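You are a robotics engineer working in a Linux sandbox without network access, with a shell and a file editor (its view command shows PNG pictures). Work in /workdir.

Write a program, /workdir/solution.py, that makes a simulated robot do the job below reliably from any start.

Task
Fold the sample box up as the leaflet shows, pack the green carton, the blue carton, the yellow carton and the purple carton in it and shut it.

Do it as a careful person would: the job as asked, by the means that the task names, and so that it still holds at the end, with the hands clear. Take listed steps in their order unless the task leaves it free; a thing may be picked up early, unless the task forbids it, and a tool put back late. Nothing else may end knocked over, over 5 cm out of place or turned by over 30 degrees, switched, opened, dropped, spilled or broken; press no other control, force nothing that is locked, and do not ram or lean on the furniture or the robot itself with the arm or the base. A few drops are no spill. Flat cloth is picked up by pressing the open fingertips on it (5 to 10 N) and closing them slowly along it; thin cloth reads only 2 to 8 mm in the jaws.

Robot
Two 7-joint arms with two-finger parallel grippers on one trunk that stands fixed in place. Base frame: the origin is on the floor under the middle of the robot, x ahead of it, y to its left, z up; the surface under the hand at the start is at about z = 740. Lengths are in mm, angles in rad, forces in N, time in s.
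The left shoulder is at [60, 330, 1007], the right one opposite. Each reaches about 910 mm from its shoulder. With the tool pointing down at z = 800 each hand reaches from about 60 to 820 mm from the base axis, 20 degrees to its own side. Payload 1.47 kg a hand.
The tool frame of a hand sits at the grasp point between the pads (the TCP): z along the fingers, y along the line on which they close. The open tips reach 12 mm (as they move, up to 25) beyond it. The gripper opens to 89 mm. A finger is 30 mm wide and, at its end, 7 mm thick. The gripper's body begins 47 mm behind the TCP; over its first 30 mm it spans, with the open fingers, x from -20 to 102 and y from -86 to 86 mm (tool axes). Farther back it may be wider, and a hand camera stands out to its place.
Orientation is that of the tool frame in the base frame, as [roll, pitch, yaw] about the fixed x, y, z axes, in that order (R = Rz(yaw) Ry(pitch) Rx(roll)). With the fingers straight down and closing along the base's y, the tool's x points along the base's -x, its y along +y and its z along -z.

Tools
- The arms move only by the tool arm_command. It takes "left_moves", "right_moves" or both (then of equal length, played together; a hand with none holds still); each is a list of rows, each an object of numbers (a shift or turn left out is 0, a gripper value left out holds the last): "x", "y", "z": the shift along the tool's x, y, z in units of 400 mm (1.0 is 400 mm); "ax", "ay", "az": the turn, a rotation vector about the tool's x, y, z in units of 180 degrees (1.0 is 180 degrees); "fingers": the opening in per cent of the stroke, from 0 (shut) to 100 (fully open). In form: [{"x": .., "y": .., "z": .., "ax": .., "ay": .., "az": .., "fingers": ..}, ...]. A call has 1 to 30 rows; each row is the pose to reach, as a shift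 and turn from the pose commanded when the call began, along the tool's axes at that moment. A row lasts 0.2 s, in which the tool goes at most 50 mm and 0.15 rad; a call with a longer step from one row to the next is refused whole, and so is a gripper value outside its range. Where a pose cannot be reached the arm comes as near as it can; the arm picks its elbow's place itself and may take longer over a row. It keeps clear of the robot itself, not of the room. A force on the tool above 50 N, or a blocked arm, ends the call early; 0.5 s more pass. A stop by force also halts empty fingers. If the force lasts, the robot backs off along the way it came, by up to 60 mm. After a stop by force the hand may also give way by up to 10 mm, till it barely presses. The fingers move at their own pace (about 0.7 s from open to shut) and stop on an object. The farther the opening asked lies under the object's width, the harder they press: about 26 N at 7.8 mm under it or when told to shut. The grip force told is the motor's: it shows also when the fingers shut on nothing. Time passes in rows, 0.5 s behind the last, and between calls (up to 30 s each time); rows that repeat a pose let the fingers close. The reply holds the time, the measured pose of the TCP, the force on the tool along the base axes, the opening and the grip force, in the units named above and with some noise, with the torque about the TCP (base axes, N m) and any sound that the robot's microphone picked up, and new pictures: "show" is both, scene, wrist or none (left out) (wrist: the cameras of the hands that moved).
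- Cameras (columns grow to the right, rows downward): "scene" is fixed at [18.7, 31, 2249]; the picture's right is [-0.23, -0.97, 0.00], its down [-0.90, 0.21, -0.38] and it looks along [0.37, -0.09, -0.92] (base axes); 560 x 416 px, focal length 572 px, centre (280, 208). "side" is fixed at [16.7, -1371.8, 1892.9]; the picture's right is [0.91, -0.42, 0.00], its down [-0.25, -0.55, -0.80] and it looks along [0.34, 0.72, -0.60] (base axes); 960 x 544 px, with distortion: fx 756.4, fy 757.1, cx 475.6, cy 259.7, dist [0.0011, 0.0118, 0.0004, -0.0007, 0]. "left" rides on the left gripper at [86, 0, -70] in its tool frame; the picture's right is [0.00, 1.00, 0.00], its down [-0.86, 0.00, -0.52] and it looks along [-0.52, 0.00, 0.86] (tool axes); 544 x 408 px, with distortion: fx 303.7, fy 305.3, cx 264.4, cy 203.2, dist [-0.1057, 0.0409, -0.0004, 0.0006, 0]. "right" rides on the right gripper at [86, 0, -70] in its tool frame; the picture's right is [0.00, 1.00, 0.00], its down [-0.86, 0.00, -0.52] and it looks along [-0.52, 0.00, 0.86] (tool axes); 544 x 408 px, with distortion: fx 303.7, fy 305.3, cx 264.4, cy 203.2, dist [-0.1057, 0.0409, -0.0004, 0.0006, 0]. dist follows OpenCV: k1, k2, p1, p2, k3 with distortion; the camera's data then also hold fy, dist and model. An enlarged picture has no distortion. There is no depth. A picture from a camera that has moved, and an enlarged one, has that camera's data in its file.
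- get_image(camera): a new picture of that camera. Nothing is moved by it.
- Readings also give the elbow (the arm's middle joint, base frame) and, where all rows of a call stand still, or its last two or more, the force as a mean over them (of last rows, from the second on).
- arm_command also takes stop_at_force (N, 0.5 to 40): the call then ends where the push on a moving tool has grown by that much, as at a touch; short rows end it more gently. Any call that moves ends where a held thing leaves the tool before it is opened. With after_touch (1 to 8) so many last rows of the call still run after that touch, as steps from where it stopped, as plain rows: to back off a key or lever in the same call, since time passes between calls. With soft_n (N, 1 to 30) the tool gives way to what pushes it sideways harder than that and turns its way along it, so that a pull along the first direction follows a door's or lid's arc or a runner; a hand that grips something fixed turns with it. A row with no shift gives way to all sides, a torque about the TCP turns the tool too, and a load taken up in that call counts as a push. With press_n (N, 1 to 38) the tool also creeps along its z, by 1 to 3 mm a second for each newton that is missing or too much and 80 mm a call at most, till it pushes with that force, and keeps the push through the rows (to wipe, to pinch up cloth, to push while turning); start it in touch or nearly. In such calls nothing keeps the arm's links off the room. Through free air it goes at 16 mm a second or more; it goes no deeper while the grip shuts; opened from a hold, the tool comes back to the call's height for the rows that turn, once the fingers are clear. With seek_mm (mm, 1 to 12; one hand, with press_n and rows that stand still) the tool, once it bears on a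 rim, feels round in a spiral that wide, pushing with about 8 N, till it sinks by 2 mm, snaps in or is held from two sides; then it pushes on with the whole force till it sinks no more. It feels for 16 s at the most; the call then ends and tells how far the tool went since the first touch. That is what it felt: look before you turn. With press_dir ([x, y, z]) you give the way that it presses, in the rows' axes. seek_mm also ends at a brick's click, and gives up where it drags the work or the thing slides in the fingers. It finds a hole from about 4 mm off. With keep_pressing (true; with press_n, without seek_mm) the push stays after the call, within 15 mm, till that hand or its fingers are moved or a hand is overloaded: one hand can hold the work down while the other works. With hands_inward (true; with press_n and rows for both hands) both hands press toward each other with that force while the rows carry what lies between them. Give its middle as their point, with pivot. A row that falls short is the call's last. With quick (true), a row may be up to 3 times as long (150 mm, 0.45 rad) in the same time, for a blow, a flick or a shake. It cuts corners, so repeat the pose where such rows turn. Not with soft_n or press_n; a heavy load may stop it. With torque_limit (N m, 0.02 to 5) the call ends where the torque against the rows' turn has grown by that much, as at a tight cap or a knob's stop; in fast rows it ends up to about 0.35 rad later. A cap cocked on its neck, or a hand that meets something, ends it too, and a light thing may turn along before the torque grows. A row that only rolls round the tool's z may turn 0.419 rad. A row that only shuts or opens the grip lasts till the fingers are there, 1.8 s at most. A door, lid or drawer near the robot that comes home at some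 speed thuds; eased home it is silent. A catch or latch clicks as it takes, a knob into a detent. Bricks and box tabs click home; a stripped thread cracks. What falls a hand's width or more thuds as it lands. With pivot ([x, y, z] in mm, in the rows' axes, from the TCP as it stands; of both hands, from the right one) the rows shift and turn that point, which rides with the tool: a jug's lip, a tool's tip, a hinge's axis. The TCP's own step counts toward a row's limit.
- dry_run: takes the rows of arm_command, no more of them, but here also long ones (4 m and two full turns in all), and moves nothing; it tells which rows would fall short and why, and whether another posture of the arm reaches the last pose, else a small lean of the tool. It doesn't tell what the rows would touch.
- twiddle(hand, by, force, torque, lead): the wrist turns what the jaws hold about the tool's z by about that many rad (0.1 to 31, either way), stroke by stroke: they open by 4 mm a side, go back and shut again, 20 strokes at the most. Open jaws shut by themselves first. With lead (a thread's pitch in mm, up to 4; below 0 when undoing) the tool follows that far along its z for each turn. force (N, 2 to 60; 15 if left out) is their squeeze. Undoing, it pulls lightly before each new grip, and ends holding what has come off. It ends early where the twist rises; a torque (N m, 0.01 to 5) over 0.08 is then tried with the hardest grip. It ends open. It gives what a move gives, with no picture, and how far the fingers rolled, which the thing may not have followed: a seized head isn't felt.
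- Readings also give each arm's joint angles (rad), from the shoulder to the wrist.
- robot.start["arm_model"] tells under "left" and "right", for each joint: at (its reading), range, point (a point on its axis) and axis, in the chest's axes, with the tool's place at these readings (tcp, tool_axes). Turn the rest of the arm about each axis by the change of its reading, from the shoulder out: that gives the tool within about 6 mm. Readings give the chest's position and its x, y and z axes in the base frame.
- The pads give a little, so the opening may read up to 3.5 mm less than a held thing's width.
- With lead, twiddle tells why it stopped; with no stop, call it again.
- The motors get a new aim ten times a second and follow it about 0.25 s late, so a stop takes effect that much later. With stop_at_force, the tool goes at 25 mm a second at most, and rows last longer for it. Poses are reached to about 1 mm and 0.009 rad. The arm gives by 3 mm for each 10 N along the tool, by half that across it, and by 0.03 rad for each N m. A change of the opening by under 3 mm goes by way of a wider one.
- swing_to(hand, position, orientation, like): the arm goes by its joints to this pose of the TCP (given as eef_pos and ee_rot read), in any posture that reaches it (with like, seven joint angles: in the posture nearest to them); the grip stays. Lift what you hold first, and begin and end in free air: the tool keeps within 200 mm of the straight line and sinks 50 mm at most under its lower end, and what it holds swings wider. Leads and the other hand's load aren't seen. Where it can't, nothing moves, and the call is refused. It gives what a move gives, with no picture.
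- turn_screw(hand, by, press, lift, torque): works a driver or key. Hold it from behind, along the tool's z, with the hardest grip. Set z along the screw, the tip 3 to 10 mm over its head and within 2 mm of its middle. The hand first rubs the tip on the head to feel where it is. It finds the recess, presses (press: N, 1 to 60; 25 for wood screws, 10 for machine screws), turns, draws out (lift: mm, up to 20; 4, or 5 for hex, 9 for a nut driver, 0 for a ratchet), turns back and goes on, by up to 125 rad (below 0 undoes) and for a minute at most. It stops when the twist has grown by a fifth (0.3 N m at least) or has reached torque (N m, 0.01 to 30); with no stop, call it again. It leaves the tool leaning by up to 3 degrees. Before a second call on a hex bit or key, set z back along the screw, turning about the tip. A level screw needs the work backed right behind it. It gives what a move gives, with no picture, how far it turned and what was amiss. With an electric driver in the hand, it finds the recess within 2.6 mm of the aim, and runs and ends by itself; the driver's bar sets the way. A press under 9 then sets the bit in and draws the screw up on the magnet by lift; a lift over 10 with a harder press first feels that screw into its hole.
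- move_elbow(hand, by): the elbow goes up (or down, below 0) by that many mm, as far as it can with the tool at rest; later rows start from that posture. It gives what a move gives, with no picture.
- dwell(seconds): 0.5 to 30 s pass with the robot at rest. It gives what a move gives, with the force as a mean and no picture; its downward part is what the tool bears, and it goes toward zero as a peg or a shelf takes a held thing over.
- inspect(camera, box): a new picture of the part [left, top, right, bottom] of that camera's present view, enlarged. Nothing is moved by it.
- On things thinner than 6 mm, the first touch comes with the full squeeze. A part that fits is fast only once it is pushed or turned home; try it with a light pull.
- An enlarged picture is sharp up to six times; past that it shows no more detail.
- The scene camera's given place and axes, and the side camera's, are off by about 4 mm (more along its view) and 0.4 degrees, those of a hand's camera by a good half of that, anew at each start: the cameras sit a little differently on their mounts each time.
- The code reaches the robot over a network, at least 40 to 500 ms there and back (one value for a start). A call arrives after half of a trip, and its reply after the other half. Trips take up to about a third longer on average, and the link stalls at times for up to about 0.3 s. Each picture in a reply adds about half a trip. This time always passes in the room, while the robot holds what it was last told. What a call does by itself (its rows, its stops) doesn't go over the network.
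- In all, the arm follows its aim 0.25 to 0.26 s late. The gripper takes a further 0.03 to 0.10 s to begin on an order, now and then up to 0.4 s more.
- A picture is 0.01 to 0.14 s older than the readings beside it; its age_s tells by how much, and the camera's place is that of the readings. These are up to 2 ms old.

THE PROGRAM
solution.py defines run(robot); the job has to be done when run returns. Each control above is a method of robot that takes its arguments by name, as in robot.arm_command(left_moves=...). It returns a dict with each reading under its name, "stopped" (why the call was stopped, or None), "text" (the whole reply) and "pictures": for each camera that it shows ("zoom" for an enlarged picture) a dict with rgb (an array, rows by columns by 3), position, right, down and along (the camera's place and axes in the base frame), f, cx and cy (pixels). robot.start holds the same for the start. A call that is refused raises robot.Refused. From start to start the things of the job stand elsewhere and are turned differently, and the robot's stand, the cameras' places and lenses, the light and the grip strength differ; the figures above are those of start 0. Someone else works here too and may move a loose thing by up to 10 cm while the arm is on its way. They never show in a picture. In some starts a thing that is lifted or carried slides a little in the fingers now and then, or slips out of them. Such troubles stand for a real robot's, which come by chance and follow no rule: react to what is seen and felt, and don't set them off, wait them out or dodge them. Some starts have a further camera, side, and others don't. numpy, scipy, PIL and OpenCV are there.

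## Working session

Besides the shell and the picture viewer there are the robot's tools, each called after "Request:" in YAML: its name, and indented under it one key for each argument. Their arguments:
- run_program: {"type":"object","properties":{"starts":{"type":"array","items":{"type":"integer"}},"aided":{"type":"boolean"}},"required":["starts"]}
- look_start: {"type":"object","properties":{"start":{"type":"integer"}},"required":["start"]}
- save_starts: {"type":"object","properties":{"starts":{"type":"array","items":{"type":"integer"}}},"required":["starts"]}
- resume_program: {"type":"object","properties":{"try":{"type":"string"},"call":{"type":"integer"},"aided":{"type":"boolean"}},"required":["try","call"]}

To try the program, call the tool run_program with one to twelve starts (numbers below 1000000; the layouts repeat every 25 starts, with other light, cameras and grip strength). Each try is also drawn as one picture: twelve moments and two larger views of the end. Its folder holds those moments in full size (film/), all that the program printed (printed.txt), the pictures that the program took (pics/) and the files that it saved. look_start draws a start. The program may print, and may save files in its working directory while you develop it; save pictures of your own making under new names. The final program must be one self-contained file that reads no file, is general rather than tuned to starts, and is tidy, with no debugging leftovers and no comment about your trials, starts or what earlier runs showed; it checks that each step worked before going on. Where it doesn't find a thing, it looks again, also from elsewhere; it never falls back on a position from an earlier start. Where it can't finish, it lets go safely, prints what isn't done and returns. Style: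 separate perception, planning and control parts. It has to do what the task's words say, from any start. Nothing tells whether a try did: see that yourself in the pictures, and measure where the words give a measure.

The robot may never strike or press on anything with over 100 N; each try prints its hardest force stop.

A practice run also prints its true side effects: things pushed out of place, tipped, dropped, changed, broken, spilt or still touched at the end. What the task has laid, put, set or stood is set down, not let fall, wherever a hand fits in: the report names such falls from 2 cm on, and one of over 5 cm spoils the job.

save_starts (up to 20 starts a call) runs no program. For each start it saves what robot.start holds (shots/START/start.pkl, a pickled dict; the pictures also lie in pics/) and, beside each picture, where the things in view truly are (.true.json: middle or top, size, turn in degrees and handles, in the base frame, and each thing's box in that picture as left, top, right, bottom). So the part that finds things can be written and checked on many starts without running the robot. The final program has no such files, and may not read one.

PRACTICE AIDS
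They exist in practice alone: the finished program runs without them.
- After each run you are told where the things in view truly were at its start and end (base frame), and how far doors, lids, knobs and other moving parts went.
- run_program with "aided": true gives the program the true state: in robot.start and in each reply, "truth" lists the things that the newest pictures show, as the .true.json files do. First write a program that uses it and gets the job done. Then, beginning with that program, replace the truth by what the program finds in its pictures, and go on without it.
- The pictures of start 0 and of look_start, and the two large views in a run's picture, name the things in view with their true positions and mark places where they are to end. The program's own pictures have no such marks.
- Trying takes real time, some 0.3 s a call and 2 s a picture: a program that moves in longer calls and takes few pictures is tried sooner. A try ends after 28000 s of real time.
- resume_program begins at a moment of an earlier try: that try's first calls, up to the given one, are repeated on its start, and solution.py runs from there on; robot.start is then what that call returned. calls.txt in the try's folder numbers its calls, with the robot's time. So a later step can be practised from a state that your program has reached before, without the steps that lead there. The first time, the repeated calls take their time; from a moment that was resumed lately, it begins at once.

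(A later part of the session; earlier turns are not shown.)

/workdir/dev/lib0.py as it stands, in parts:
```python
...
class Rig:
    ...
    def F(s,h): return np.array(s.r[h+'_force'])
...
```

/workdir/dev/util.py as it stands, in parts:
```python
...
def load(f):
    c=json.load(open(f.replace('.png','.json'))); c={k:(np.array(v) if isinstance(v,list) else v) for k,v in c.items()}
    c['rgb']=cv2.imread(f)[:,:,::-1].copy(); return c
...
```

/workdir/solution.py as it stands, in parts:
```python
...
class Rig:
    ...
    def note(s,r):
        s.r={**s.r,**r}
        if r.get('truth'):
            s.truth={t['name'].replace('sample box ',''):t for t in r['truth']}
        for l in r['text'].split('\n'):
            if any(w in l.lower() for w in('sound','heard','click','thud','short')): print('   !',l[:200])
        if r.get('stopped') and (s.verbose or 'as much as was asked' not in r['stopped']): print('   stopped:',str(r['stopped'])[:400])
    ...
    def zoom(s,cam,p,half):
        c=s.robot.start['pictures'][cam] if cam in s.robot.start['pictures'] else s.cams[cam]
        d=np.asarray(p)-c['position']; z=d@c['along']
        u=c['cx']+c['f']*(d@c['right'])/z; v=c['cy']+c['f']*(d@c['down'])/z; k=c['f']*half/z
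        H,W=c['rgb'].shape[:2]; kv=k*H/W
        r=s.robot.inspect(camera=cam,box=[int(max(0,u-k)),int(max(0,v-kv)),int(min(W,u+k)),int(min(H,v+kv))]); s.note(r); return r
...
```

View /workdir/dev/m1.png

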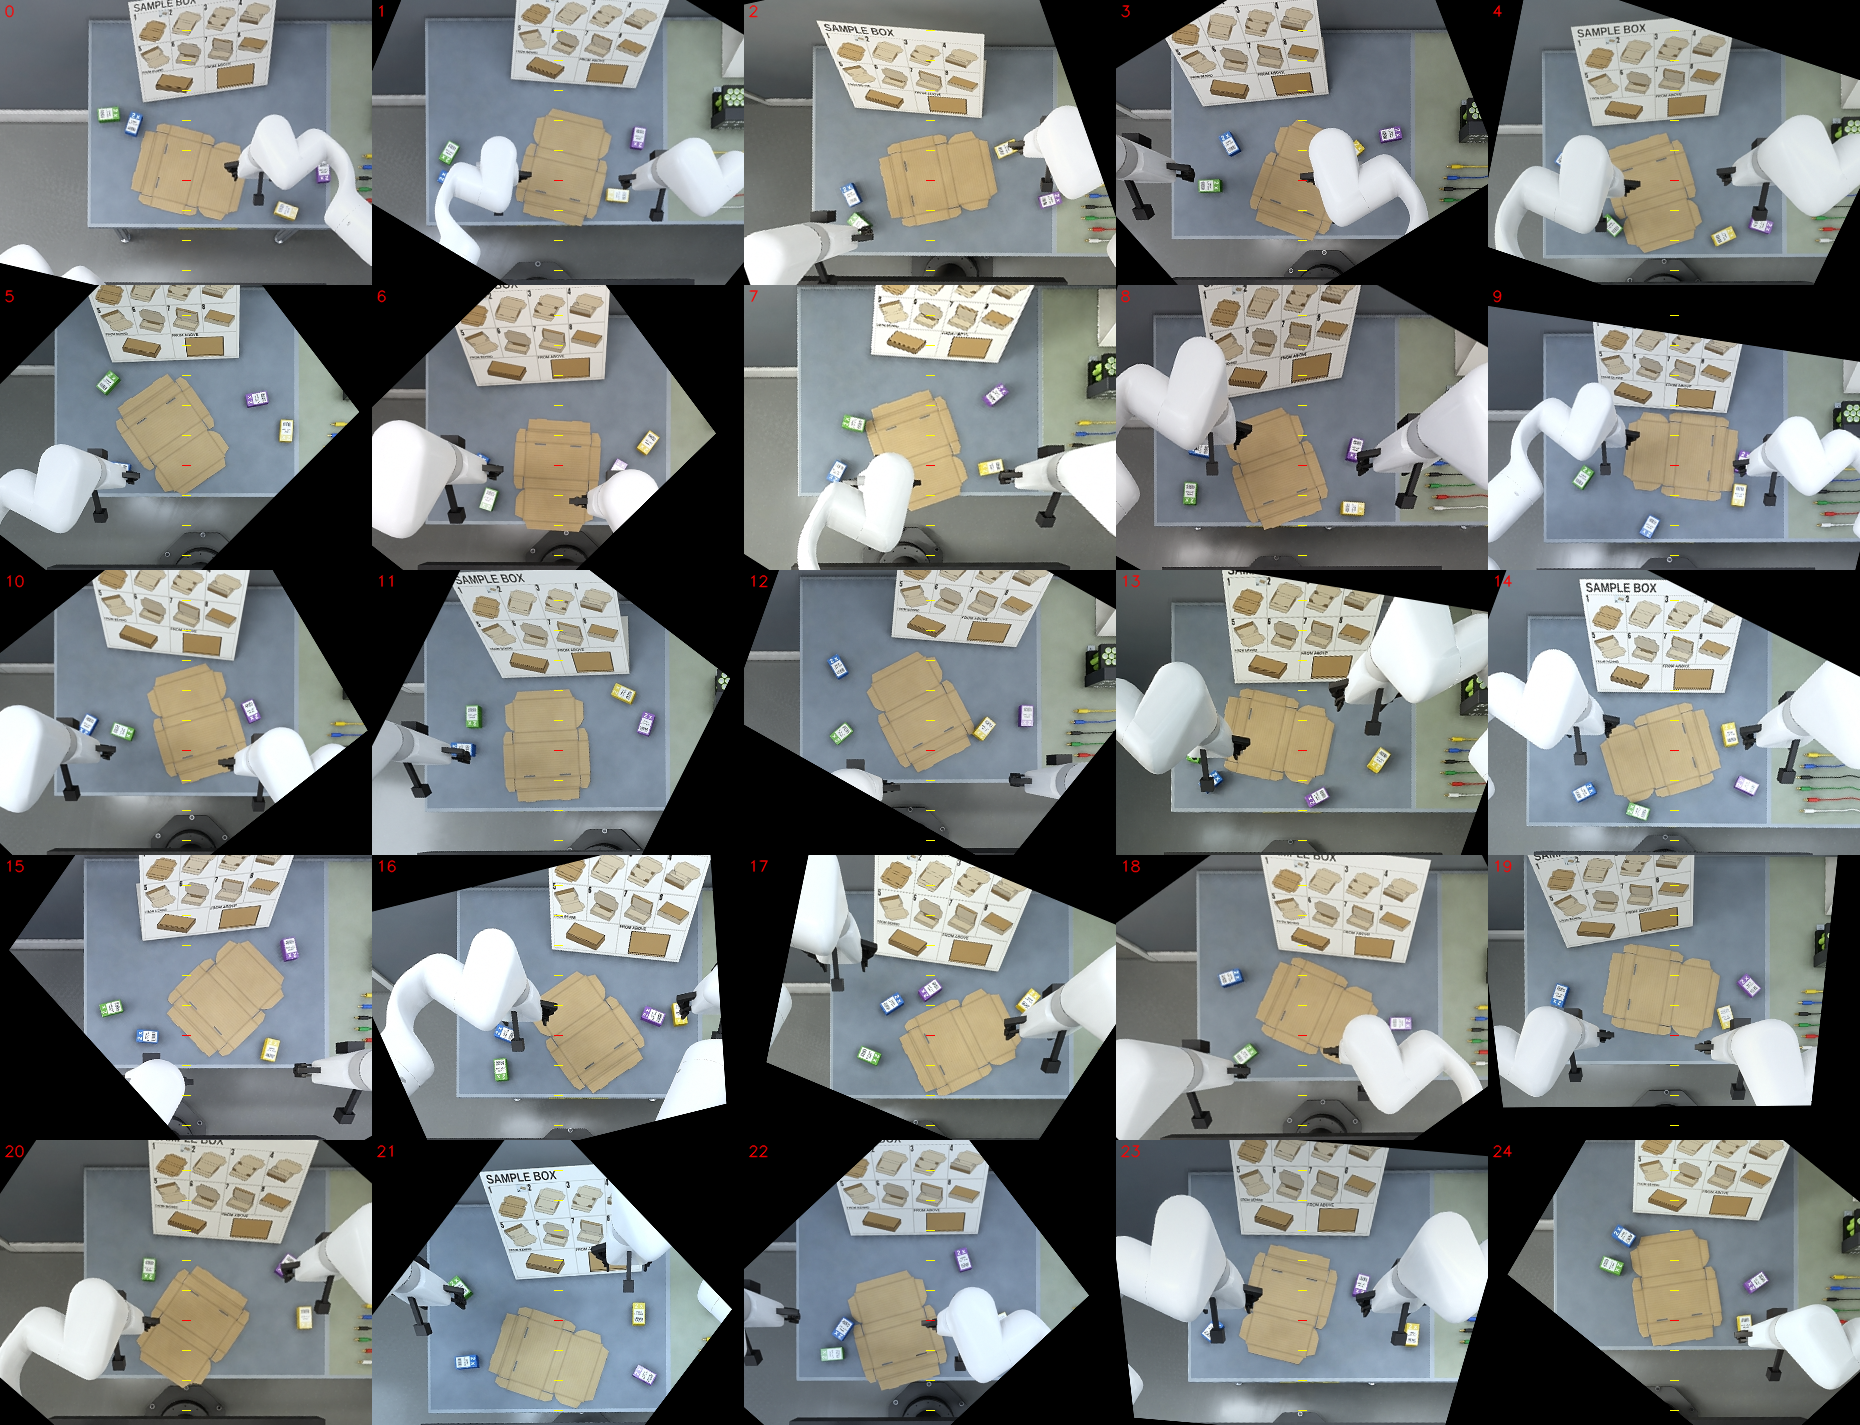

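```bash
cd /workdir
cat > dev/core.py <<'E'
import math

import cv2
import numpy as np
from scipy.optimize import least_squares
from scipy.spatial.transform import Rotation

# =============================================================================
# Geometry
# =============================================================================

TABLE_Z = 740.0
STROKE = 88.9
HANDS = ("left", "right")
SIGN = {"left": -1, "right": 1}
HAND_AT = {-1: "left", 1: "right"}


class Trouble(Exception):
    """A step did not work and could not be put right."""


def vec(*v):
    return np.array(v, float).ravel()


def unit(v):
    v = np.asarray(v, float)
    return v / np.linalg.norm(v)


def sind(a):
    return math.sin(math.radians(a))


def cosd(a):
    return math.cos(math.radians(a))


def wrap(a, period=360.0):
    return (a + period / 2) % period - period / 2


def rot(axis, degrees):
    return Rotation.from_rotvec(unit(axis) * math.radians(degrees)).as_matrix()


def rot_z(degrees):
    c, s = cosd(degrees), sind(degrees)
    return np.array([[c, -s, 0], [s, c, 0], [0, 0, 1.0]])


def tool_axes(fingers, camera):
    """Tool orientation from the way the fingers point and the side the camera is on."""
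    z = unit(fingers)
    x = unit(vec(camera) - z * (vec(camera) @ z))
    return np.column_stack([x, np.cross(z, x), z])


def tip_reach(width):
    """How far the fingertips stand beyond the TCP at this opening."""
    return math.sqrt(55.0 ** 2 - (width / 2 - 9.0) ** 2) - 30.0


class Pose:
    """A TCP pose in the base frame, with an opening in mm (None keeps the last)."""

    def __init__(self, p, R, width=None):
        self.p, self.R, self.width = vec(p), R, width

    def shifted(self, *d):
        return Pose(self.p + vec(*d), self.R, self.width)

    def opened(self, width):
        return Pose(self.p, self.R, width)


class Frame:
    """An upright frame on the table top."""

    def __init__(self, x, y, yaw):
        self.x, self.y, self.yaw = float(x), float(y), float(yaw)
        self.origin, self.R = vec(x, y, TABLE_Z), rot_z(yaw)

    def to_base(self, points):
        return np.asarray(points, float) @ self.R.T + self.origin

    def from_base(self, points):
        return (np.asarray(points, float) - self.origin) @ self.R

    def tip(self, point, axes, width, pad=None):
        """The pose that puts the middle between the fingertips at a point of this frame,
        or, with pad, the end of the pad of the finger that lies in that direction."""
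        p = vec(point) - axes[:, 2] * tip_reach(width)
        if pad is not None:
            p -= axes[:, 1] * np.sign(axes[:, 1] @ vec(pad)) * width / 2
        return Pose(self.to_base(p), self.R @ axes, width)


# =============================================================================
# Control
# =============================================================================

class Kinematics:
    """Joint angles of one arm for a pose, with the elbow kept up."""

    def __init__(self, model, chest, chest_axes):
        self.at, self.range = vec(*model["at"]), np.array(model["range"])
        self.points = np.array(model["point"]) @ chest_axes + chest
        self.axes = np.array(model["axis"]) @ chest_axes
        self.tcp = np.array(model["tcp"]) @ chest_axes + chest
        self.tool = (np.array(model["tool_axes"]) @ chest_axes).T

    def forward(self, q):
        p, R = self.tcp, self.tool
        for i in range(6, -1, -1):
            turn = Rotation.from_rotvec(unit(self.axes[i]) * (q[i] - self.at[i])).as_matrix()
            p, R = self.points[i] + turn @ (p - self.points[i]), turn @ R
        return p, R

    def inverse(self, pose):
        def error(q):
            p, R = self.forward(q)
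            return np.r_[p - pose.p, 200 * Rotation.from_matrix(R @ pose.R.T).as_rotvec(), 5 * q[2]]

        seed = vec(0, 0, 0, 1.8, 0, 1.2, 0)
        return least_squares(error, seed, bounds=self.range.T).x


class Arms:
    """Moves the hands through absolute poses and keeps the latest readings."""

    def __init__(self, robot):
        self.robot, self.reading, self.sounds = robot, dict(robot.start), []
        start = robot.start
        self.kinematics = {h: Kinematics(start["arm_model"][h], vec(*start["chest position"]),
                                         np.array(start["chest axes"])) for h in HANDS}
        self.aim = {h: self.pose(h) for h in HANDS}

    def pose(self, hand):
        R = Rotation.from_euler("xyz", self.reading[hand + "_ee_rot"]).as_matrix()
        return Pose(self.reading[hand + "_eef_pos"], R)

    def force(self, hand):
        return vec(*self.reading[hand + "_force"])

    def width(self, hand):
        return self.reading[hand + "_width"]

    def fingertip(self, hand, pad=None):
        pose, width = self.pose(hand), self.width(hand)
        p = pose.p + pose.R[:, 2] * tip_reach(width)
        if pad is not None:
            p += pose.R[:, 1] * np.sign(pose.R[:, 1] @ vec(pad)) * width / 2
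        return p

    def take(self, reply):
        self.reading.update(reply)
        return reply

    def swing(self, hand, pose):
        like = self.kinematics[hand].inverse(pose)
        self.take(self.robot.swing_to(hand=hand, position=pose.p.tolist(), like=like.tolist(),
                                      orientation=Rotation.from_matrix(pose.R).as_euler("xyz").tolist()))
        self.aim[hand] = pose

    def move(self, paths, step=45.0, turn=0.14, rest=0, **options):
        """Play {hand: pose or list of poses} together, at most step mm and turn rad a row.
        Returns why the robot stopped early, or None."""
        rows = self._rows(paths, step, turn, rest)
        for first in range(0, len(next(iter(rows.values()))), 30):
            part = {h: r[first:first + 30] for h, r in rows.items()}
            moves = {h + "_moves": [self._row(self.aim[h], pose) for pose in r] for h, r in part.items()}
            reply = self.take(self.robot.arm_command(**moves, **options))
            for hand in part:
                self.aim[hand] = self.pose(hand) if reply["stopped"] else part[hand][-1]
            if reply["stopped"]:
                return reply["stopped"]
        return None

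    def _rows(self, paths, step, turn, rest):
        paths = {h: p if isinstance(p, list) else [p] for h, p in paths.items()}
        last = {h: self.aim[h] for h in paths}
        rows = {h: [] for h in paths}
        for i in range(max(map(len, paths.values()))):
            goal = {h: p[min(i, len(p) - 1)] for h, p in paths.items()}
            turns = {h: Rotation.from_matrix(last[h].R.T @ goal[h].R).as_rotvec() for h in paths}
            count = max(1, *(math.ceil(max(np.linalg.norm(goal[h].p - last[h].p) / step,
                                           np.linalg.norm(turns[h]) / turn)) for h in paths))
            for h in paths:
                for k in np.arange(1, count + 1) / count:
                    rows[h].append(Pose(last[h].p + k * (goal[h].p - last[h].p),
                                        last[h].R @ Rotation.from_rotvec(k * turns[h]).as_matrix(),
                                        goal[h].width))
            last = goal
        return {h: r + r[-1:] * rest for h, r in rows.items()}

    @staticmethod
    def _row(origin, pose):
        shift = origin.R.T @ (pose.p - origin.p) / 400
        turn = Rotation.from_matrix(origin.R.T @ pose.R).as_rotvec() / math.pi
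        row = dict(zip(("x", "y", "z", "ax", "ay", "az"), np.r_[shift, turn].tolist()))
        if pose.width is not None:
            row["fingers"] = float(np.clip(100 * pose.width / STROKE, 0, 100))
        return row
E
cat > dev/dbg.py <<'E'

np.set_printoptions(precision=1, suppress=True, linewidth=200)
class Dbg(Arms):
    def __init__(s,robot):
        s.truth={}; s.cams={}
        Arms.__init__(s,robot); s.take(robot.start)
    def take(s,r):
        Arms.take(s,r)
        if r.get('truth'): s.truth.update({t['name'].replace('sample box ',''):t for t in r['truth']}); s.fresh={t['name'].replace('sample box ','') for t in r['truth']}
        for c,p in r.get('pictures',{}).items():
            if c!='zoom': s.cams[c]=p
        known=('time_s','left_','right_','chest','left joints','right joints')
        for l in r['text'].split('\n'):
            if not l.startswith(known) and 'times; it has' not in l and l.strip(): print('   !',l[:260])
        return r
    def zoom(s,cam,p,half):
        if cam not in s.cams: s.take(s.robot.get_image(camera=cam))
        c=s.cams[cam]
        d=np.asarray(p)-c['position']; z=d@c['along']
        u=c['cx']+c['f']*(d@c['right'])/z; v=c['cy']+c['f']*(d@c['down'])/z; k=c['f']*half/z
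        H,W=c['rgb'].shape[:2]; kv=k*H/W
        return s.take(s.robot.inspect(camera=cam,box=[int(max(0,u-k)),int(max(0,v-kv)),int(min(W,u+k)),int(min(H,v+kv))]))
    def pic(s,cam): return s.take(s.robot.get_image(camera=cam))
    def ang(s):
        ab=lambda k:''.join(w[0] for w in k.split()) if k!='lid' else 'lid'
        return ' '.join(f"{ab(k)}={t['now']:.0f}" for k,t in s.truth.items() if 'now' in t and k in s.fresh)
    def box(s):
        t=s.truth['sample box']; return Frame(t['centre'][0],t['centre'][1],t['yaw'])
    def st(s,B,tag,h,pad=None):
        o='left' if h=='right' else 'right'
        print(tag,'tip',B.from_base(s.fingertip(h,None if pad is None else B.R@vec(pad))),'F',s.force(h)@B.R,'w',s.width(h),'Fo',s.force(o)@B.R)
    def look(s,B,tag,cam='side',at=(0,30,30),half=230):
        s.zoom(cam,B.to_base(at),half); t=s.truth['sample box']; print(tag,s.ang(),'box',t['centre'],t['yaw'],t['tilt'])
E
cat > dev/sk.py <<'E'

def home(g):
    for h in HANDS:
        g.swing(h,Pose((400,-SIGN[h]*330,950),tool_axes((0,0,-1),(1,0,0))))
def lean(d,deg,cam):
    """fingers down, the wrist leaning toward d"""
    return tool_axes(-unit(d)*sind(deg)-vec(0,0,cosd(deg)),cam)
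def hold(g,B,s,at,deg=25,cam=(0,1,0),deep=8):
    h=HAND_AT[s]; A=lean((s,0,0),deg,cam)
    g.move({h:[B.tip((at[0],at[1],90),A,0),B.tip((at[0],at[1],14),A,0)]})
    g.move({h:B.tip((at[0]-s*1,at[1],3+7*sind(deg)-deep),A,0)},step=3,rest=2)
    g.st(B,'hold',h)
def up(g,h,z=100):
    p=g.aim[h]; g.move({h:p.shifted(0,0,TABLE_Z+z-p.p[2])})
def side(g,B,s,final=121):
    h=HAND_AT[s]; A=lean((s,0,0),6,(0,1,0)); w=45
    T=lambda x,z:B.tip((s*x,0,z),A,w,(s,0,0))
    g.move({h:[T(150,80),T(150,8)]})
    g.move({h:[T(150,-0.5),T(130,-0.5)]},step=3,rest=2)
    g.st(B,'edge',h,(s,0,0))
    g.move({h:[T(130-35*(1-cosd(a)),35*sind(a)-3*sind(a)**2) for a in range(4,57,4)]},step=3)
    g.st(B,'lift',h,(s,0,0))
    g.move({h:[T(135,27),T(148,22),T(148,3),T(138,3)]},step=8)
    g.move({h:[T(106.5+27*cosd(a)+1.5*sind(a),1.5+27*sind(a)-1.5*cosd(a)) for a in np.linspace(22,final,18)]},step=4,rest=2)
    g.st(B,'over',h,(s,0,0))
def side_off(g,B,s):
    h=HAND_AT[s]; A=lean((s,0,0),6,(0,1,0)); w=45
    T=lambda x,z:B.tip((s*x,0,z),A,w,(s,0,0))
    g.move({h:[T(105,29),T(125,29),T(125,60)]},step=6)
def ear(g,B,s,e,final=115):
    h=HAND_AT[s]; A=lean((s,0,0),0,(0,1,0)); w=32; r=29
    def T(a,z=11):
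        x=106.5-r*sind(a)+1.5*cosd(a); y=55.6+r*cosd(a)+1.5*sind(a)
        x-=7*np.clip((a-75)/30,0,1)
        return B.tip((s*x,e*(y+15),z),A,w,(s,0,0))
    g.move({h:[T(-25,60),T(-25)]},step=20)
    g.move({h:[T(a) for a in np.linspace(-15,final,20)]},step=5,rest=2)
    g.st(B,'ear',h,(s,0,0))
    g.look(B,'  ear in')
    g.move({h:[T(a) for a in np.linspace(final,55,6)]+[T(55,60)]},step=12)
E
cat > dev/e1.py <<'E'

def run(robot):
    g=Dbg(robot); B=g.box(); home(g)
    print(g.reading['left_joint angles'],g.reading['right_joint angles'])
    A=tool_axes((0,0,-1),(0,1,0))
    g.move({'left':[B.tip((0,47,120),A,80),B.tip((0,47,10),A,80)]})
    g.move({'left':B.tip((0,47,1),A,80)},step=3,rest=2); g.st(B,'press','left')
    B2=Frame(420,0,-90)
    g.move({'left':B2.tip((0,47,1),A,80)},step=8,rest=2); g.st(B,'drag','left')
    g.move({'left':B2.tip((-100,47,200),A,80)})
    g.look(B,'dragged'); B=g.box()
    hold(g,B,-1,(-30,0)); side(g,B,1); g.look(B,'over'); side_off(g,B,1); g.look(B,'rest')
    up(g,'left',120); g.move({'left':g.aim['left'].shifted(0,120,0)})
    B=g.box()
    hold(g,B,1,(30,0)); side(g,B,-1); g.look(B,'over'); side_off(g,B,-1); g.look(B,'rest')
    ear(g,B,-1,1); ear(g,B,-1,-1); g.look(B,'ears')
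    up(g,'right',120); g.move({'right':g.aim['right'].shifted(0,-120,0)})
    hold(g,B,-1,(-30,0))
    ear(g,B,1,1); ear(g,B,1,-1); g.look(B,'ears')
    print(g.reading['left_joint angles'],g.reading['right_joint angles'])
E
cat > dev/b.sh <<'E'
cd /workdir; cat dev/core.py dev/dbg.py dev/sk.py dev/e1.py > solution.py; python3 -m py_compile solution.py
E
sh dev/b.sh; python3 - <<'E'
import pickle,sys
sys.path.insert(0,'/workdir')
import solution as S, numpy as np
class R: start=pickle.load(open('/workdir/shots/11/start.pkl','rb'))
g=S.Arms(R)
for h in S.HANDS:
    k=g.kinematics[h]; print(k.forward(np.array(R.start[h+'_joint angles']))[0],g.pose(h).p)
    p=S.Pose((400,-S.SIGN[h]*330,950),S.tool_axes((0,0,-1),(1,0,0))); q=k.inverse(p); print(q.round(2).tolist(),k.forward(q)[0])
E
```

```text
[ 425.6  181.9 1003.5] [ 425.5  181.9 1003.4]
[0.0, -0.42, -0.0, 2.5, 0.0, 1.06, 0.0] [400. 330. 950.]
[ 451.6 -666.3 1007.7] [ 451.3 -666.9 1007.8]
[-0.0, -0.43, 0.0, 2.5, 0.0, 1.06, 0.0] [ 400. -330.  950.]
```

Request:
run_program:
  starts: [11]
  aided: true

```text
start 11: the program ran to its end; ended at 119 s after 51 calls; force stops 0; side effects: sb box is still touched; picture: runs/010_start11/film.png
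truly, at the start (base frame, mm): sample box middle [469.0, 33.0, 741.0], turned -87.0 degrees; green carton middle [609.0, 268.0, 750.0], turned 91.0 degrees; sample box inside top [471.0, 33.0, 743.0], turned -87.0 degrees; blue carton middle [501.0, 304.0, 750.0], turned -3.0 degrees; yellow carton middle [682.0, -224.0, 750.0], turned -24.0 degrees; purple carton middle [582.0, -298.0, 750.0], turned -108.0 degrees; sample box left side middle [463.0, 157.0, 741.0], turned to 0.0 degrees (shut 90.0, open 0.0); sample box left front ear middle [387.0, 153.0, 741.0], turned to 0.0 degrees (shut 90.0, open 0.0); sample box left back ear middle [539.0, 160.0, 741.0], turned to 0.0 degrees (shut 90.0, open 0.0); sample box front wall middle [392.0, 29.0, 741.0], turned to -0.0 degrees (shut 90.0, open 0.0); sample box wall top middle [372.0, 28.0, 741.0], turned to -0.0 degrees (shut 90.0, open 0.0); red plug middle [390.0, -506.0, 746.0], turned 177.0 degrees; sample box inner wall middle [351.0, 27.0, 741.0], turned to 0.0 degrees (shut 90.0, open 0.0); blue plug middle [501.0, -494.0, 746.0], turned 177.0 degrees; yellow plug middle [538.0, -506.0, 746.0], turned 177.0 degrees; black plug middle [464.0, -482.0, 746.0], turned 177.0 degrees
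truly, at the end (base frame, mm): sample box middle [442.0, 12.0, 741.0], turned -89.0 degrees; green carton middle [609.0, 268.0, 750.0], turned 91.0 degrees; sample box inside top [443.0, 12.0, 743.0], turned -89.0 degrees; blue carton middle [501.0, 304.0, 750.0], turned -3.0 degrees; yellow carton middle [682.0, -224.0, 750.0], turned -24.0 degrees; purple carton middle [582.0, -298.0, 750.0], turned -108.0 degrees; sample box left side middle [439.0, 131.0, 753.0], turned to 42.2 degrees (shut 90.0, open 0.0); sample box front wall middle [365.0, 10.0, 742.0], turned to 0.0 degrees (shut 90.0, open 0.0); sample box back wall middle [518.0, 14.0, 741.0], turned to 0.1 degrees (shut 90.0, open 0.0); sample box right front ear middle [368.0, -114.0, 742.0], turned to 0.0 degrees (shut 90.0, open 0.0); sample box wall top middle [344.0, 9.0, 742.0], turned to -0.0 degrees (shut 90.0, open 0.0); sample box inner wall middle [324.0, 9.0, 742.0], turned to -0.0 degrees (shut 90.0, open 0.0); sample box left front ear middle [362.0, 130.0, 753.0], turned to -1.4 degrees (shut 90.0, open 0.0); sample box left back ear middle [515.0, 133.0, 753.0], turned to -1.4 degrees (shut 90.0, open 0.0); sample box right side middle [445.0, -112.0, 742.0], turned to 0.2 degrees (shut 90.0, open 0.0); sample box lid middle [590.0, 15.0, 742.0], turned to -0.1 degrees (shut 90.0, open 0.0)
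truly, parts that move: sample box left side turns from 90 (shut) to 0 (open) degrees: 0 at the start, 0 to 109 on the way, 42.2 at the end; sample box left front ear turns from 90 (shut) to 0 (open) degrees: 0 at the start, -2.3 to 0 on the way, -1.4 at the end; sample box left back ear turns from 90 (shut) to 0 (open) degrees: 0 at the start, -2.7 to 0.1 on the way, -1.4 at the end; sample box front wall turns from 90 (shut) to 0 (open) degrees: -0 at the start, -0 to -0 on the way, 0 at the end; sample box wall top turns from 90 (shut) to 0 (open) degrees: -0 at the start, -0 to -0 on the way, -0 at the end; sample box inner wall turns from 90 (shut) to 0 (open) degrees: 0 at the start, 0 to 0 on the way, -0 at the end; sample box left lid wing turns from 90 (shut) to 0 (open) degrees: 0 at the start, 0 to 0.1 on the way, 0.1 at the end; sample box right front ear turns from 90 (shut) to 0 (open) degrees: 0 at the start, 0 to 0.1 on the way, 0 at the end
[0.002, -0.422, -0.002, 2.499, 0.0, 1.068, 0.0] [-0.009, -0.426, 0.01, 2.505, 0.002, 1.061, 0.003]
press tip [-0.3 48.2  3.2] F [-1.1 -1.6  3.8] w 80.3 Fo [-1.2 -0.9 -0.1]
drag tip [33.3 -2.8  3. ] F [-2.3  2.2  4.4] w 80.3 Fo [-0.9  0.2 -0.1]
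dragged ls=0 lfe=-0 lbe=0 fw=0 wt=-0 llw=0 bw=0 lid=0 box [437.0, 13.0, 741.0] -88.0 0
hold tip [-28.9   1.3   3.7] F [-1.6 -2.6  9.7] w 0.2 Fo [0.3 0.5 0.7]
edge tip [137.2  -0.3   0.5] F [10.2 -0.3  2.6] w 46.1 Fo [-4.5 -1.4 10.8]
lift tip [114.6   0.5  27. ] F [ 0.1 -0.  -0.2] w 44.9 Fo [-2.7 -0.1 10. ]
over tip [94.2 -0.3 26.1] F [-0.1 -0.1 -0.1] w 44.9 Fo [-2.4  0.8  9.2]
over ls=0 lfe=-0 lbe=0 fw=0 wt=-0 iw=-0 rfe=0 bw=0 rbe=0 rs=0 box [439.0, 16.0, 741.0] -89.0 0
rest ls=0 lfe=-0 lbe=0 fw=0 wt=-0 iw=-0 rfe=0 bw=0 rbe=0 rs=0 box [439.0, 16.0, 741.0] -89.0 0
hold tip [28.   0.2  3.8] F [ 2.1 -4.2 11.5] w 0.0 Fo [ 0.4 -0.7 -0.1]
edge tip [-136.9    0.8    0.9] F [-9.8  0.8  2.3] w 46.9 Fo [ 5.2 -1.3 11.9]
lift tip [-120.9   -0.    29. ] F [-10.1  -2.3   6. ] w 46.9 Fo [ 6.2 -1.9 12.5]
over tip [-94.5   1.1  27.8] F [-2.8 -0.8  2.9] w 45.4 Fo [ 4.8 -0.2 10.5]
over ls=109 lfe=0 lbe=0 fw=0 wt=-0 iw=-0 rfe=0 bw=0 rbe=0 rs=0 box [441.0, 12.0, 741.0] -88.0 0
rest ls=55 lfe=0 lbe=0 fw=0 wt=-0 iw=-0 rfe=0 bw=0 rbe=0 rs=0 box [441.0, 12.0, 741.0] -88.0 0
ear tip [-71.8  59.9  11.7] F [-0.3 -0.9 -0.1] w 31.3 Fo [ 2.6 -0.2 11.7]
  ear in ls=42 lbe=-2 fw=0 wt=-0 llw=0 rfe=0 bw=0 lid=-0 rbe=0 rs=0 box [441.0, 13.0, 741.0] -88.0 0
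ear tip [-72.9 -58.6  11.8] F [-0.7  0.3  0.2] w 32.0 Fo [ 2.7 -0.4 11.1]
  ear in ls=42 lfe=-1 lbe=-1 fw=0 wt=-0 iw=-0 rfe=0 bw=0 rbe=0 rs=0 box [441.0, 13.0, 741.0] -89.0 0
ears ls=42 lfe=-1 fw=0 wt=-0 iw=-0 rfe=0 bw=0 lid=-0 rbe=0 rs=0 box [441.0, 13.0, 741.0] -89.0 0
hold tip [-29.    1.3   3.8] F [-2.5 -4.8 11.7] w 0.0 Fo [0.  0.5 0.6]
ear tip [72.9 59.8 11.1] F [-0.2 -0.3  0.3] w 31.9 Fo [-1.6 -2.6 11.4]
  ear in ls=42 lfe=-1 lbe=-1 fw=0 wt=-0 bw=0 lid=-0 rbe=0 rs=0 rlw=0 box [441.0, 12.0, 741.0] -89.0 0
ear tip [ 72.5 -59.5  11.4] F [-0.9 -0.7  0.3] w 31.9 Fo [-1.9 -3.1 10.1]
  ear in ls=42 lfe=-1 lbe=-1 fw=0 wt=-0 iw=-0 rfe=0 bw=0 lid=-0 rs=0 box [442.0, 12.0, 741.0] -89.0 0
ears ls=42 lfe=-1 lbe=-1 fw=0 wt=-0 iw=-0 rfe=0 bw=0 lid=-0 rs=0 box [442.0, 12.0, 741.0] -89.0 0
[0.246, 0.321, 0.326, 2.379, 0.909, 0.337, -0.291] [0.442, 0.016, 0.318, 2.482, -0.003, 0.644, 0.744]
```

```bash
cd /workdir; python3 - <<'E'
import pickle
d=pickle.load(open('/workdir/shots/11/start.pkl','rb'))
s=open('dev/dbg.py').read()
s=s.replace("        Arms.__init__(s,robot); s.take(robot.start)","        if 'arm_model' not in robot.start: robot.start['arm_model']=_AM\n        Arms.__init__(s,robot); s.take(robot.start)\n        if not s.truth: s.pic('scene')")
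s+="\n_AM="+repr(d['arm_model'])+"\n"
open('dev/dbg.py','w').write(s)
s=open('dev/sk.py').read()
a=s.index("def hold"); b=s.index("def up")
s=s[:a]+'''def hold(g,B,s,at,deg=22,cam=(0,1,0),N=24):
    h=HAND_AT[s]; A=lean((s,0,0),deg,cam)
    g.move({h:[B.tip((at[0],at[1],90),A,0),B.tip((at[0],at[1],14),A,0)]})
    g.move({h:[B.tip((at[0],at[1],3),A,0),B.tip((at[0]-s*1,at[1],3-N*0.42),A,0)]},step=4,rest=2)
    g.st(B,'hold',h)
'''+s[b:]
open('dev/sk.py','w').write(s)
E
cat > dev/e1.py <<'E'

def run(robot):
    g=Dbg(robot); B=g.box()
    hold(g,B,-1,(-35,0)); side(g,B,1,final=90)
    s=1;h='right'; A=lean((s,0,0),6,(0,1,0)); w=45
    T=lambda x,z:B.tip((s*x,0,z),A,w,(s,0,0))
    arc=lambda a:T(106.5+27*cosd(a)+1.5*sind(a),1.5+27*sind(a)-1.5*cosd(a))
    def M():
        p=B.from_base(g.fingertip(h,B.R@vec(1,0,0))); F=g.force(h)@B.R
        return round(F[0]*(p[2]-1.5)-F[2]*(p[0]-106.5))
    cur=90
    def go(a,n=5):
        nonlocal cur
        g.move({h:[arc(x) for x in np.linspace(cur,a,int(abs(a-cur)/12)+2)[1:]]},step=8,rest=n); cur=a
    def see(tag):
        g.zoom('side',B.to_base((110,0,20)),120); print(tag,cur,'M',M(),g.truth['right side']['now'],'t',g.reading['time_s'])
    see('in'); go(25); see('rest')
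    go(120); see('in'); go(40); see('rest')
    go(120); g.take(robot.dwell(seconds=20)); see('in 20s'); go(45); see('rest')
    go(150); see('in'); go(55); see('rest')
    go(175); see('in'); go(65); see('rest')
    g.take(robot.dwell(seconds=15)); see('rest 15 s')
E
sh dev/b.sh
```

```text
(no output)
```

Request:
resume_program:
  try: "010_start11"
  call: 2
  aided: true

```text
start 11: the program ran to its end; ended at 98 s after 30 calls; force stops 0; side effects: sb box is still touched; picture: runs/011_start11/film.png
truly, at the start (base frame, mm): sample box middle [469.0, 33.0, 741.0], turned -87.0 degrees; green carton middle [609.0, 268.0, 750.0], turned 91.0 degrees; sample box inside top [471.0, 33.0, 743.0], turned -87.0 degrees; blue carton middle [501.0, 304.0, 750.0], turned -3.0 degrees; yellow carton middle [682.0, -224.0, 750.0], turned -24.0 degrees; purple carton middle [582.0, -298.0, 750.0], turned -108.0 degrees; sample box left side middle [463.0, 157.0, 741.0], turned to 0.0 degrees (shut 90.0, open 0.0); sample box left front ear middle [387.0, 153.0, 741.0], turned to 0.0 degrees (shut 90.0, open 0.0); sample box left back ear middle [539.0, 160.0, 741.0], turned to 0.0 degrees (shut 90.0, open 0.0); sample box front wall middle [392.0, 29.0, 741.0], turned to -0.0 degrees (shut 90.0, open 0.0); sample box wall top middle [372.0, 28.0, 741.0], turned to -0.0 degrees (shut 90.0, open 0.0); red plug middle [390.0, -506.0, 746.0], turned 177.0 degrees; sample box inner wall middle [351.0, 27.0, 741.0], turned to 0.0 degrees (shut 90.0, open 0.0); blue plug middle [501.0, -494.0, 746.0], turned 177.0 degrees; yellow plug middle [538.0, -506.0, 746.0], turned 177.0 degrees; black plug middle [464.0, -482.0, 746.0], turned 177.0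 degrees
truly, at the end (base frame, mm): sample box middle [473.0, 33.0, 741.0], turned -87.0 degrees; green carton middle [609.0, 268.0, 750.0], turned 91.0 degrees; sample box inside top [475.0, 33.0, 743.0], turned -87.0 degrees; blue carton middle [501.0, 304.0, 750.0], turned -3.0 degrees; yellow carton middle [682.0, -224.0, 750.0], turned -24.0 degrees; purple carton middle [582.0, -298.0, 750.0], turned -108.0 degrees; sample box right side middle [478.0, -75.0, 759.0], turned to 85.4 degrees (shut 90.0, open 0.0); sample box right front ear middle [405.0, -90.0, 758.0], turned to -32.6 degrees (shut 90.0, open 0.0); sample box left side middle [467.0, 157.0, 742.0], turned to 0.1 degrees (shut 90.0, open 0.0); sample box right back ear middle [551.0, -83.0, 758.0], turned to -32.6 degrees (shut 90.0, open 0.0); sample box back wall middle [549.0, 36.0, 742.0], turned to 0.2 degrees (shut 90.0, open 0.0); sample box front wall middle [396.0, 29.0, 742.0], turned to 0.0 degrees (shut 90.0, open 0.0); sample box wall top middle [375.0, 28.0, 742.0], turned to -0.0 degrees (shut 90.0, open 0.0); sample box left back ear middle [543.0, 160.0, 742.0], turned to 0.1 degrees (shut 90.0, open 0.0); sample box left front ear middle [390.0, 153.0, 742.0], turned to 0.0 degrees (shut 90.0, open 0.0); sample box inner wall middle [355.0, 27.0, 742.0], turned to -0.0 degrees (shut 90.0, open 0.0)
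truly, parts that move: sample box left side turns from 90 (shut) to 0 (open) degrees: 0 at the start, 0 to 0.1 on the way, 0.1 at the end; sample box left front ear turns from 90 (shut) to 0 (open) degrees: 0 at the start, 0 to 0 on the way, 0 at the end; sample box left back ear turns from 90 (shut) to 0 (open) degrees: 0 at the start, 0 to 0.1 on the way, 0.1 at the end; sample box front wall turns from 90 (shut) to 0 (open) degrees: -0 at the start, -0 to -0 on the way, 0 at the end; sample box wall top turns from 90 (shut) to 0 (open) degrees: -0 at the start, -0 to -0 on the way, -0 at the end; sample box inner wall turns from 90 (shut) to 0 (open) degrees: 0 at the start, 0 to 0 on the way, -0 at the end; sample box left lid wing turns from 90 (shut) to 0 (open) degrees: 0 at the start, 0 to 0 on the way, 0 at the end; sample box right front ear turns from 90 (shut) to 0 (open) degrees: 0 at the start, -55.7 to 0 on the way, -32.6 at the end
hold tip [-34.9   2.5   3.1] F [-5.9 -6.2 23.3] w 0.0 Fo [ 0.3 -0.6  0.3]
edge tip [141.5  -0.1   0.9] F [14.4 -0.1  3.9] w 48.0 Fo [-6.1 -5.8 22.8]
lift tip [119.6   0.3  32.5] F [10.1 -2.1  9.4] w 47.0 Fo [-6.5 -4.9 22.1]
over tip [109.5  -2.   28.7] F [ 2.2 -1.3 -1. ] w 46.1 Fo [-6.1 -4.2 20.8]
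   ! taken
in 90 M 64 87.0 t 30.0
rest 25 M 20 44.6 t 33.2
in 120 M 120 115.7 t 36.8
rest 40 M 9 60.9 t 40.0
in 20s 120 M 75 116.7 t 63.8
rest 45 M 12 68.9 t 67.0
in 150 M 219 138.6 t 70.6
rest 55 M 7 76.6 t 74.0
in 175 M 497 154.7 t 78.0
rest 65 M 17 85.4 t 81.8
rest 15 s 65 M -10 85.4 t 97.6
```

```bash
cd /workdir
python3 - <<'E'
s=open('/workdir/dev/sk.py').read()
a=s.index("def ear")
s=s[:a]+'''def ear(g,B,s,e,gap=17):
    h=HAND_AT[s]; A=lean((s,0,0),0,(0,1,0)); w=50; z=9
    # inner finger: pad plane x, finger middle y
    T=lambda x,y,z=z,w=w:B.tip((s*x,e*y,z),A,w,(-s,0,0))
    g.move({h:[T(136,102,60),T(136,102)]},step=25)
    path=[T(120,102),T(105,98),T(92,88),T(82,74),T(77,62),T(76,50),T(77,38),T(78,27)]
    g.move({h:path},step=6)
    g.st(B,'ear',h,(-s,0,0))
    g.move({h:[T(78+(108-gap-78)*k,27,z,w+(gap-w)*k) for k in (0.25,0.5,0.75,1)]},step=6,rest=3)
    g.st(B,'pinch',h,(-s,0,0))
    g.look(B,'  ear in',at=(s*100,e*40,20),half=120)
    g.move({h:[T(80,27,z,42),T(80,27,60,42)]},step=12)
def front1(g,B,X=20,top=72):
    h='right'; A=lean((0,-1,0),6,(1,0,0)); w=45
    T=lambda y,z:B.tip((X,y,z),A,w,(0,-1,0))
    g.move({h:[T(-143,80),T(-143,8)]})
    g.move({h:[T(-143,-0.5),T(-125,-0.5)]},step=3,rest=2)
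    g.st(B,'edge',h,(0,-1,0))
    g.move({h:[T(-59+8.7-74.7*cosd(a),74*sind(a)-3*sind(a)**2) for a in range(3,top,3)]},step=4)
    g.st(B,'lift',h,(0,-1,0))
    g.look(B,'  lift',at=(0,-50,20),half=160)
    g.move({h:[T(-110,62),T(-150,55)]},step=10)
def front2(g,B,X=45):
    h='right'; A=lean((0,-1,0),0,(1,0,0)); w=38
    T=lambda y,z,w=w:B.tip((X,y,z),A,w,(0,1,0))
    g.move({h:[T(-160,55),T(-150,25)]},step=15)
    g.look(B,'  rest',at=(0,-50,20),half=160)
    for path in ([T(-135,27),T(-115,42),T(-95,54),T(-72,61)],[T(-56,60),T(-44,54),T(-36,46),T(-32,38)],[T(-32,29),T(-34,21)],[T(-38,16,34),T(-43,13,24)],[T(-47,12,16),T(-51,12,8)]):
        g.move({h:path},step=5,rest=2)
        g.st(B,'roll',h,(0,1,0)); g.look(B,'  ',at=(0,-50,20),half=160)
    g.move({h:[T(-40,14,30),T(-40,70,30)]},step=12)
    g.look(B,'  done',at=(0,-50,20),half=160)
'''
open('/workdir/dev/sk.py','w').write(s)
E
cat > dev/e1.py <<'E'

def run(robot):
    g=Dbg(robot); B=g.box()
    hold(g,B,-1,(-35,0)); g.look(B,'held'); B=g.box()
    side(g,B,1,final=136); g.take(robot.dwell(seconds=6)); g.look(B,'over'); side_off(g,B,1)
    up(g,'left',120); g.move({'left':g.aim['left'].shifted(0,120,0)})
    hold(g,B,1,(35,0)); g.look(B,'held'); B=g.box()
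    side(g,B,-1,final=136); g.take(robot.dwell(seconds=6)); side_off(g,B,-1); g.look(B,'rest')
    ear(g,B,-1,1); ear(g,B,-1,-1)
    up(g,'right',120); g.move({'right':g.aim['right'].shifted(0,-120,0)})
    hold(g,B,-1,(-35,20)); g.look(B,'held'); B=g.box()
    ear(g,B,1,1); ear(g,B,1,-1); g.look(B,'ears')
E
sh dev/b.sh
```

```text
(no output)
```

Request:
resume_program:
  try: "010_start11"
  call: 2
  aided: true

```text
start 11: the program ran to its end; ended at 128 s after 51 calls; force stops 0; side effects: sb box is still touched; picture: runs/012_start11/film.png
truly, at the start (base frame, mm): sample box middle [469.0, 33.0, 741.0], turned -87.0 degrees; green carton middle [609.0, 268.0, 750.0], turned 91.0 degrees; sample box inside top [471.0, 33.0, 743.0], turned -87.0 degrees; blue carton middle [501.0, 304.0, 750.0], turned -3.0 degrees; yellow carton middle [682.0, -224.0, 750.0], turned -24.0 degrees; purple carton middle [582.0, -298.0, 750.0], turned -108.0 degrees; sample box left side middle [463.0, 157.0, 741.0], turned to 0.0 degrees (shut 90.0, open 0.0); sample box left front ear middle [387.0, 153.0, 741.0], turned to 0.0 degrees (shut 90.0, open 0.0); sample box left back ear middle [539.0, 160.0, 741.0], turned to 0.0 degrees (shut 90.0, open 0.0); sample box front wall middle [392.0, 29.0, 741.0], turned to -0.0 degrees (shut 90.0, open 0.0); sample box wall top middle [372.0, 28.0, 741.0], turned to -0.0 degrees (shut 90.0, open 0.0); red plug middle [390.0, -506.0, 746.0], turned 177.0 degrees; sample box inner wall middle [351.0, 27.0, 741.0], turned to 0.0 degrees (shut 90.0, open 0.0); blue plug middle [501.0, -494.0, 746.0], turned 177.0 degrees; yellow plug middle [538.0, -506.0, 746.0], turned 177.0 degrees; black plug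 middle [464.0, -482.0, 746.0], turned 177.0 degrees
truly, at the end (base frame, mm): sample box middle [478.0, 31.0, 741.0], turned -87.0 degrees; green carton middle [609.0, 268.0, 750.0], turned 91.0 degrees; sample box inside top [480.0, 31.0, 743.0], turned -87.0 degrees; blue carton middle [501.0, 304.0, 750.0], turned -3.0 degrees; yellow carton middle [682.0, -224.0, 750.0], turned -24.0 degrees; purple carton middle [582.0, -298.0, 750.0], turned -108.0 degrees; sample box left back ear middle [529.0, 129.0, 766.0], turned to 88.0 degrees (shut 90.0, open 0.0); sample box left side middle [471.0, 145.0, 758.0], turned to 65.4 degrees (shut 90.0, open 0.0); sample box right front ear middle [427.0, -65.0, 765.0], turned to 88.1 degrees (shut 90.0, open 0.0); sample box back wall middle [554.0, 35.0, 741.0], turned to 0.1 degrees (shut 90.0, open 0.0); sample box right side middle [484.0, -82.0, 758.0], turned to 69.7 degrees (shut 90.0, open 0.0); sample box left front ear middle [415.0, 122.0, 766.0], turned to 84.7 degrees (shut 90.0, open 0.0); sample box front wall middle [401.0, 26.0, 742.0], turned to 0.0 degrees (shut 90.0, open 0.0); sample box right back ear middle [540.0, -59.0, 765.0], turned to 85.8 degrees (shut 90.0, open 0.0); sample box wall top middle [380.0, 25.0, 742.0], turned to -0.0 degrees (shut 90.0, open 0.0); sample box lid middle [626.0, 39.0, 742.0], turned to -0.1 degrees (shut 90.0, open 0.0)
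truly, parts that move: sample box left side turns from 90 (shut) to 0 (open) degrees: 0 at the start, 0 to 128.5 on the way, 65.4 at the end; sample box left front ear turns from 90 (shut) to 0 (open) degrees: 0 at the start, 0 to 162.2 on the way, 84.7 at the end; sample box left back ear turns from 90 (shut) to 0 (open) degrees: 0 at the start, 0 to 160.8 on the way, 88 at the end; sample box front wall turns from 90 (shut) to 0 (open) degrees: -0 at the start, -0 to -0 on the way, 0 at the end; sample box wall top turns from 90 (shut) to 0 (open) degrees: -0 at the start, -0 to -0 on the way, -0 at the end; sample box inner wall turns from 90 (shut) to 0 (open) degrees: 0 at the start, 0 to 0 on the way, -0 at the end; sample box left lid wing turns from 90 (shut) to 0 (open) degrees: 0 at the start, 0 to 0 on the way, -0 at the end; sample box right front ear turns from 90 (shut) to 0 (open) degrees: 0 at the start, 0 to 161.2 on the way, 88.1 at the end
hold tip [-34.8   3.4   3.2] F [-6.4 -6.4 22.9] w 0.0 Fo [ 0.7 -0.3  0.1]
   ! taken
held lfe=0 ls=0 lbe=0 bw=0 fw=0 wt=0 iw=-0 lid=-0 llw=0 rs=0 box [470.0, 32.0, 741.0] -87.0 0
edge tip [140.8  -0.1   0.7] F [14.3 -1.5  4.2] w 48.0 Fo [-5.3 -5.3 22.3]
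lift tip [119.4  -0.2  32.7] F [ 9.2 -1.9  9.9] w 46.8 Fo [-5.5 -4.2 22.2]
over tip [88.9 -1.3 23.3] F [ 4.  -0.6  1. ] w 46.0 Fo [-4.8 -3.9 21.4]
over lfe=0 ls=0 lbe=0 rfe=-0 bw=0 fw=0 wt=-0 iw=-0 rs=131 rbe=0 box [471.0, 32.0, 741.0] -87.0 0
hold tip [33.3  0.   3.3] F [ 3.7 -5.9 18.7] w 0.2 Fo [-0.5  0.4  0.5]
held lfe=0 ls=0 lbe=0 rfe=-0 bw=0 fw=0 wt=-0 iw=-0 rs=76 rbe=0 box [472.0, 33.0, 741.0] -87.0 0
edge tip [-140.2    1.9    1. ] F [-14.2  -0.5   5.8] w 47.9 Fo [ 6.5 -3.9 18.8]
lift tip [-121.5    1.7   30.8] F [-10.2  -2.4   9.8] w 46.8 Fo [ 6.6 -3.8 17.8]
over tip [-88.5   1.4  24.1] F [-2.9  0.3  2.8] w 45.3 Fo [ 5.  -2.7 18.3]
rest lfe=0 ls=75 lbe=0 rfe=-0 bw=0 fw=0 wt=-0 iw=-0 rs=76 rbe=0 box [474.0, 32.0, 741.0] -87.0 0
ear tip [-77.   28.4   9.9] F [ 0.4  1.3 -0.8] w 49.9 Fo [ 4.9 -1.5 17.6]
pinch tip [-91.1  28.6   9.9] F [-0.3  1.1  0. ] w 17.2 Fo [ 3.5 -0.4 17.6]
  ear in lfe=0 ls=88 lbe=161 rfe=-0 bw=0 fw=0 wt=-0 iw=-0 rs=76 rbe=0 box [474.0, 33.0, 741.0] -87.0 0
ear tip [-77.6 -25.6   9.7] F [-0.4 -1.   0.4] w 50.5 Fo [ 3.6 -1.  17.6]
   ! stopped in row 4 (left hand): the held thing left the tool; the commanded pose is now the measured one
pinch tip [-91.4 -26.2   9.5] F [-1.3  0.3 -0.9] w 16.3 Fo [ 1.4 -0.2  3.4]
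  ear in lfe=162 ls=89 lbe=88 rfe=-0 bw=0 fw=0 wt=-0 iw=-0 rs=76 rbe=0 box [474.0, 33.0, 741.0] -87.0 0
hold tip [-34.1  21.6   3.2] F [-5.3 -5.5 21.2] w 0.0 Fo [0.1 0.4 0.5]
held lfe=85 ls=65 lbe=88 rfe=-0 bw=0 fw=0 wt=-0 iw=-0 lid=-0 rs=76 box [476.0, 32.0, 741.0] -87.0 0
ear tip [75.8 28.6 19.5] F [-1.4  0.7  0.6] w 50.3 Fo [-3.7 -4.7 21. ]
pinch tip [89.7 29.2 19.6] F [1.9 0.2 0. ] w 17.7 Fo [-2.6 -4.6 19.7]
  ear in lfe=85 ls=65 lbe=88 rfe=-0 bw=0 fw=0 wt=-0 rs=94 rbe=160 rlw=0 box [478.0, 31.0, 741.0] -87.0 0
ear tip [ 77.1 -24.9  19.6] F [1.2 1.2 0.7] w 49.6 Fo [-2.6 -2.7 18.8]
pinch tip [ 90.9 -24.7  18.8] F [ 3.   1.2 -0.2] w 17.5 Fo [-2.5 -3.1 19.3]
  ear in lfe=85 ls=65 lbe=88 rfe=161 bw=0 fw=0 wt=-0 lid=-0 rs=93 rbe=86 box [478.0, 31.0, 741.0] -87.0 0
ears lfe=85 ls=65 lbe=88 rfe=88 bw=0 fw=0 wt=-0 lid=-0 rs=70 rbe=86 box [478.0, 31.0, 741.0] -87.0 0
```

```bash
cd /workdir; python3 - <<'E'
s=open('dev/core.py').read()
s=s.replace('''            for hand in part:
                self.aim[hand] = self.pose(hand) if reply["stopped"] else part[hand][-1]
            if reply["stopped"]:
                return reply["stopped"]
''','''            if reply["stopped"]:
                self.aim = {h: self.pose(h) for h in HANDS}
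                return reply["stopped"]
            self.aim.update({h: r[-1] for h, r in part.items()})
''')
open('dev/core.py','w').write(s)
E
tail -4 runs/012_start11/calls.txt
cat > dev/e1.py <<'E'

def run(robot):
    g=Dbg(robot); B=g.box()
    g.aim['left']=B.tip((-34,20,3-24*.42),lean((-1,0,0),22,(0,1,0)),0)
    up(g,'right',130)
    g.move({'right':B.tip((120,-143,110),lean((0,-1,0),6,(1,0,0)),45)})
    front1(g,B); front2(g,B)
E
sh dev/b.sh
```

```text
50 125.9 s arm_command
51 126.0 s inspect
52 127.9 s arm_command
53 128.0 s inspect
```

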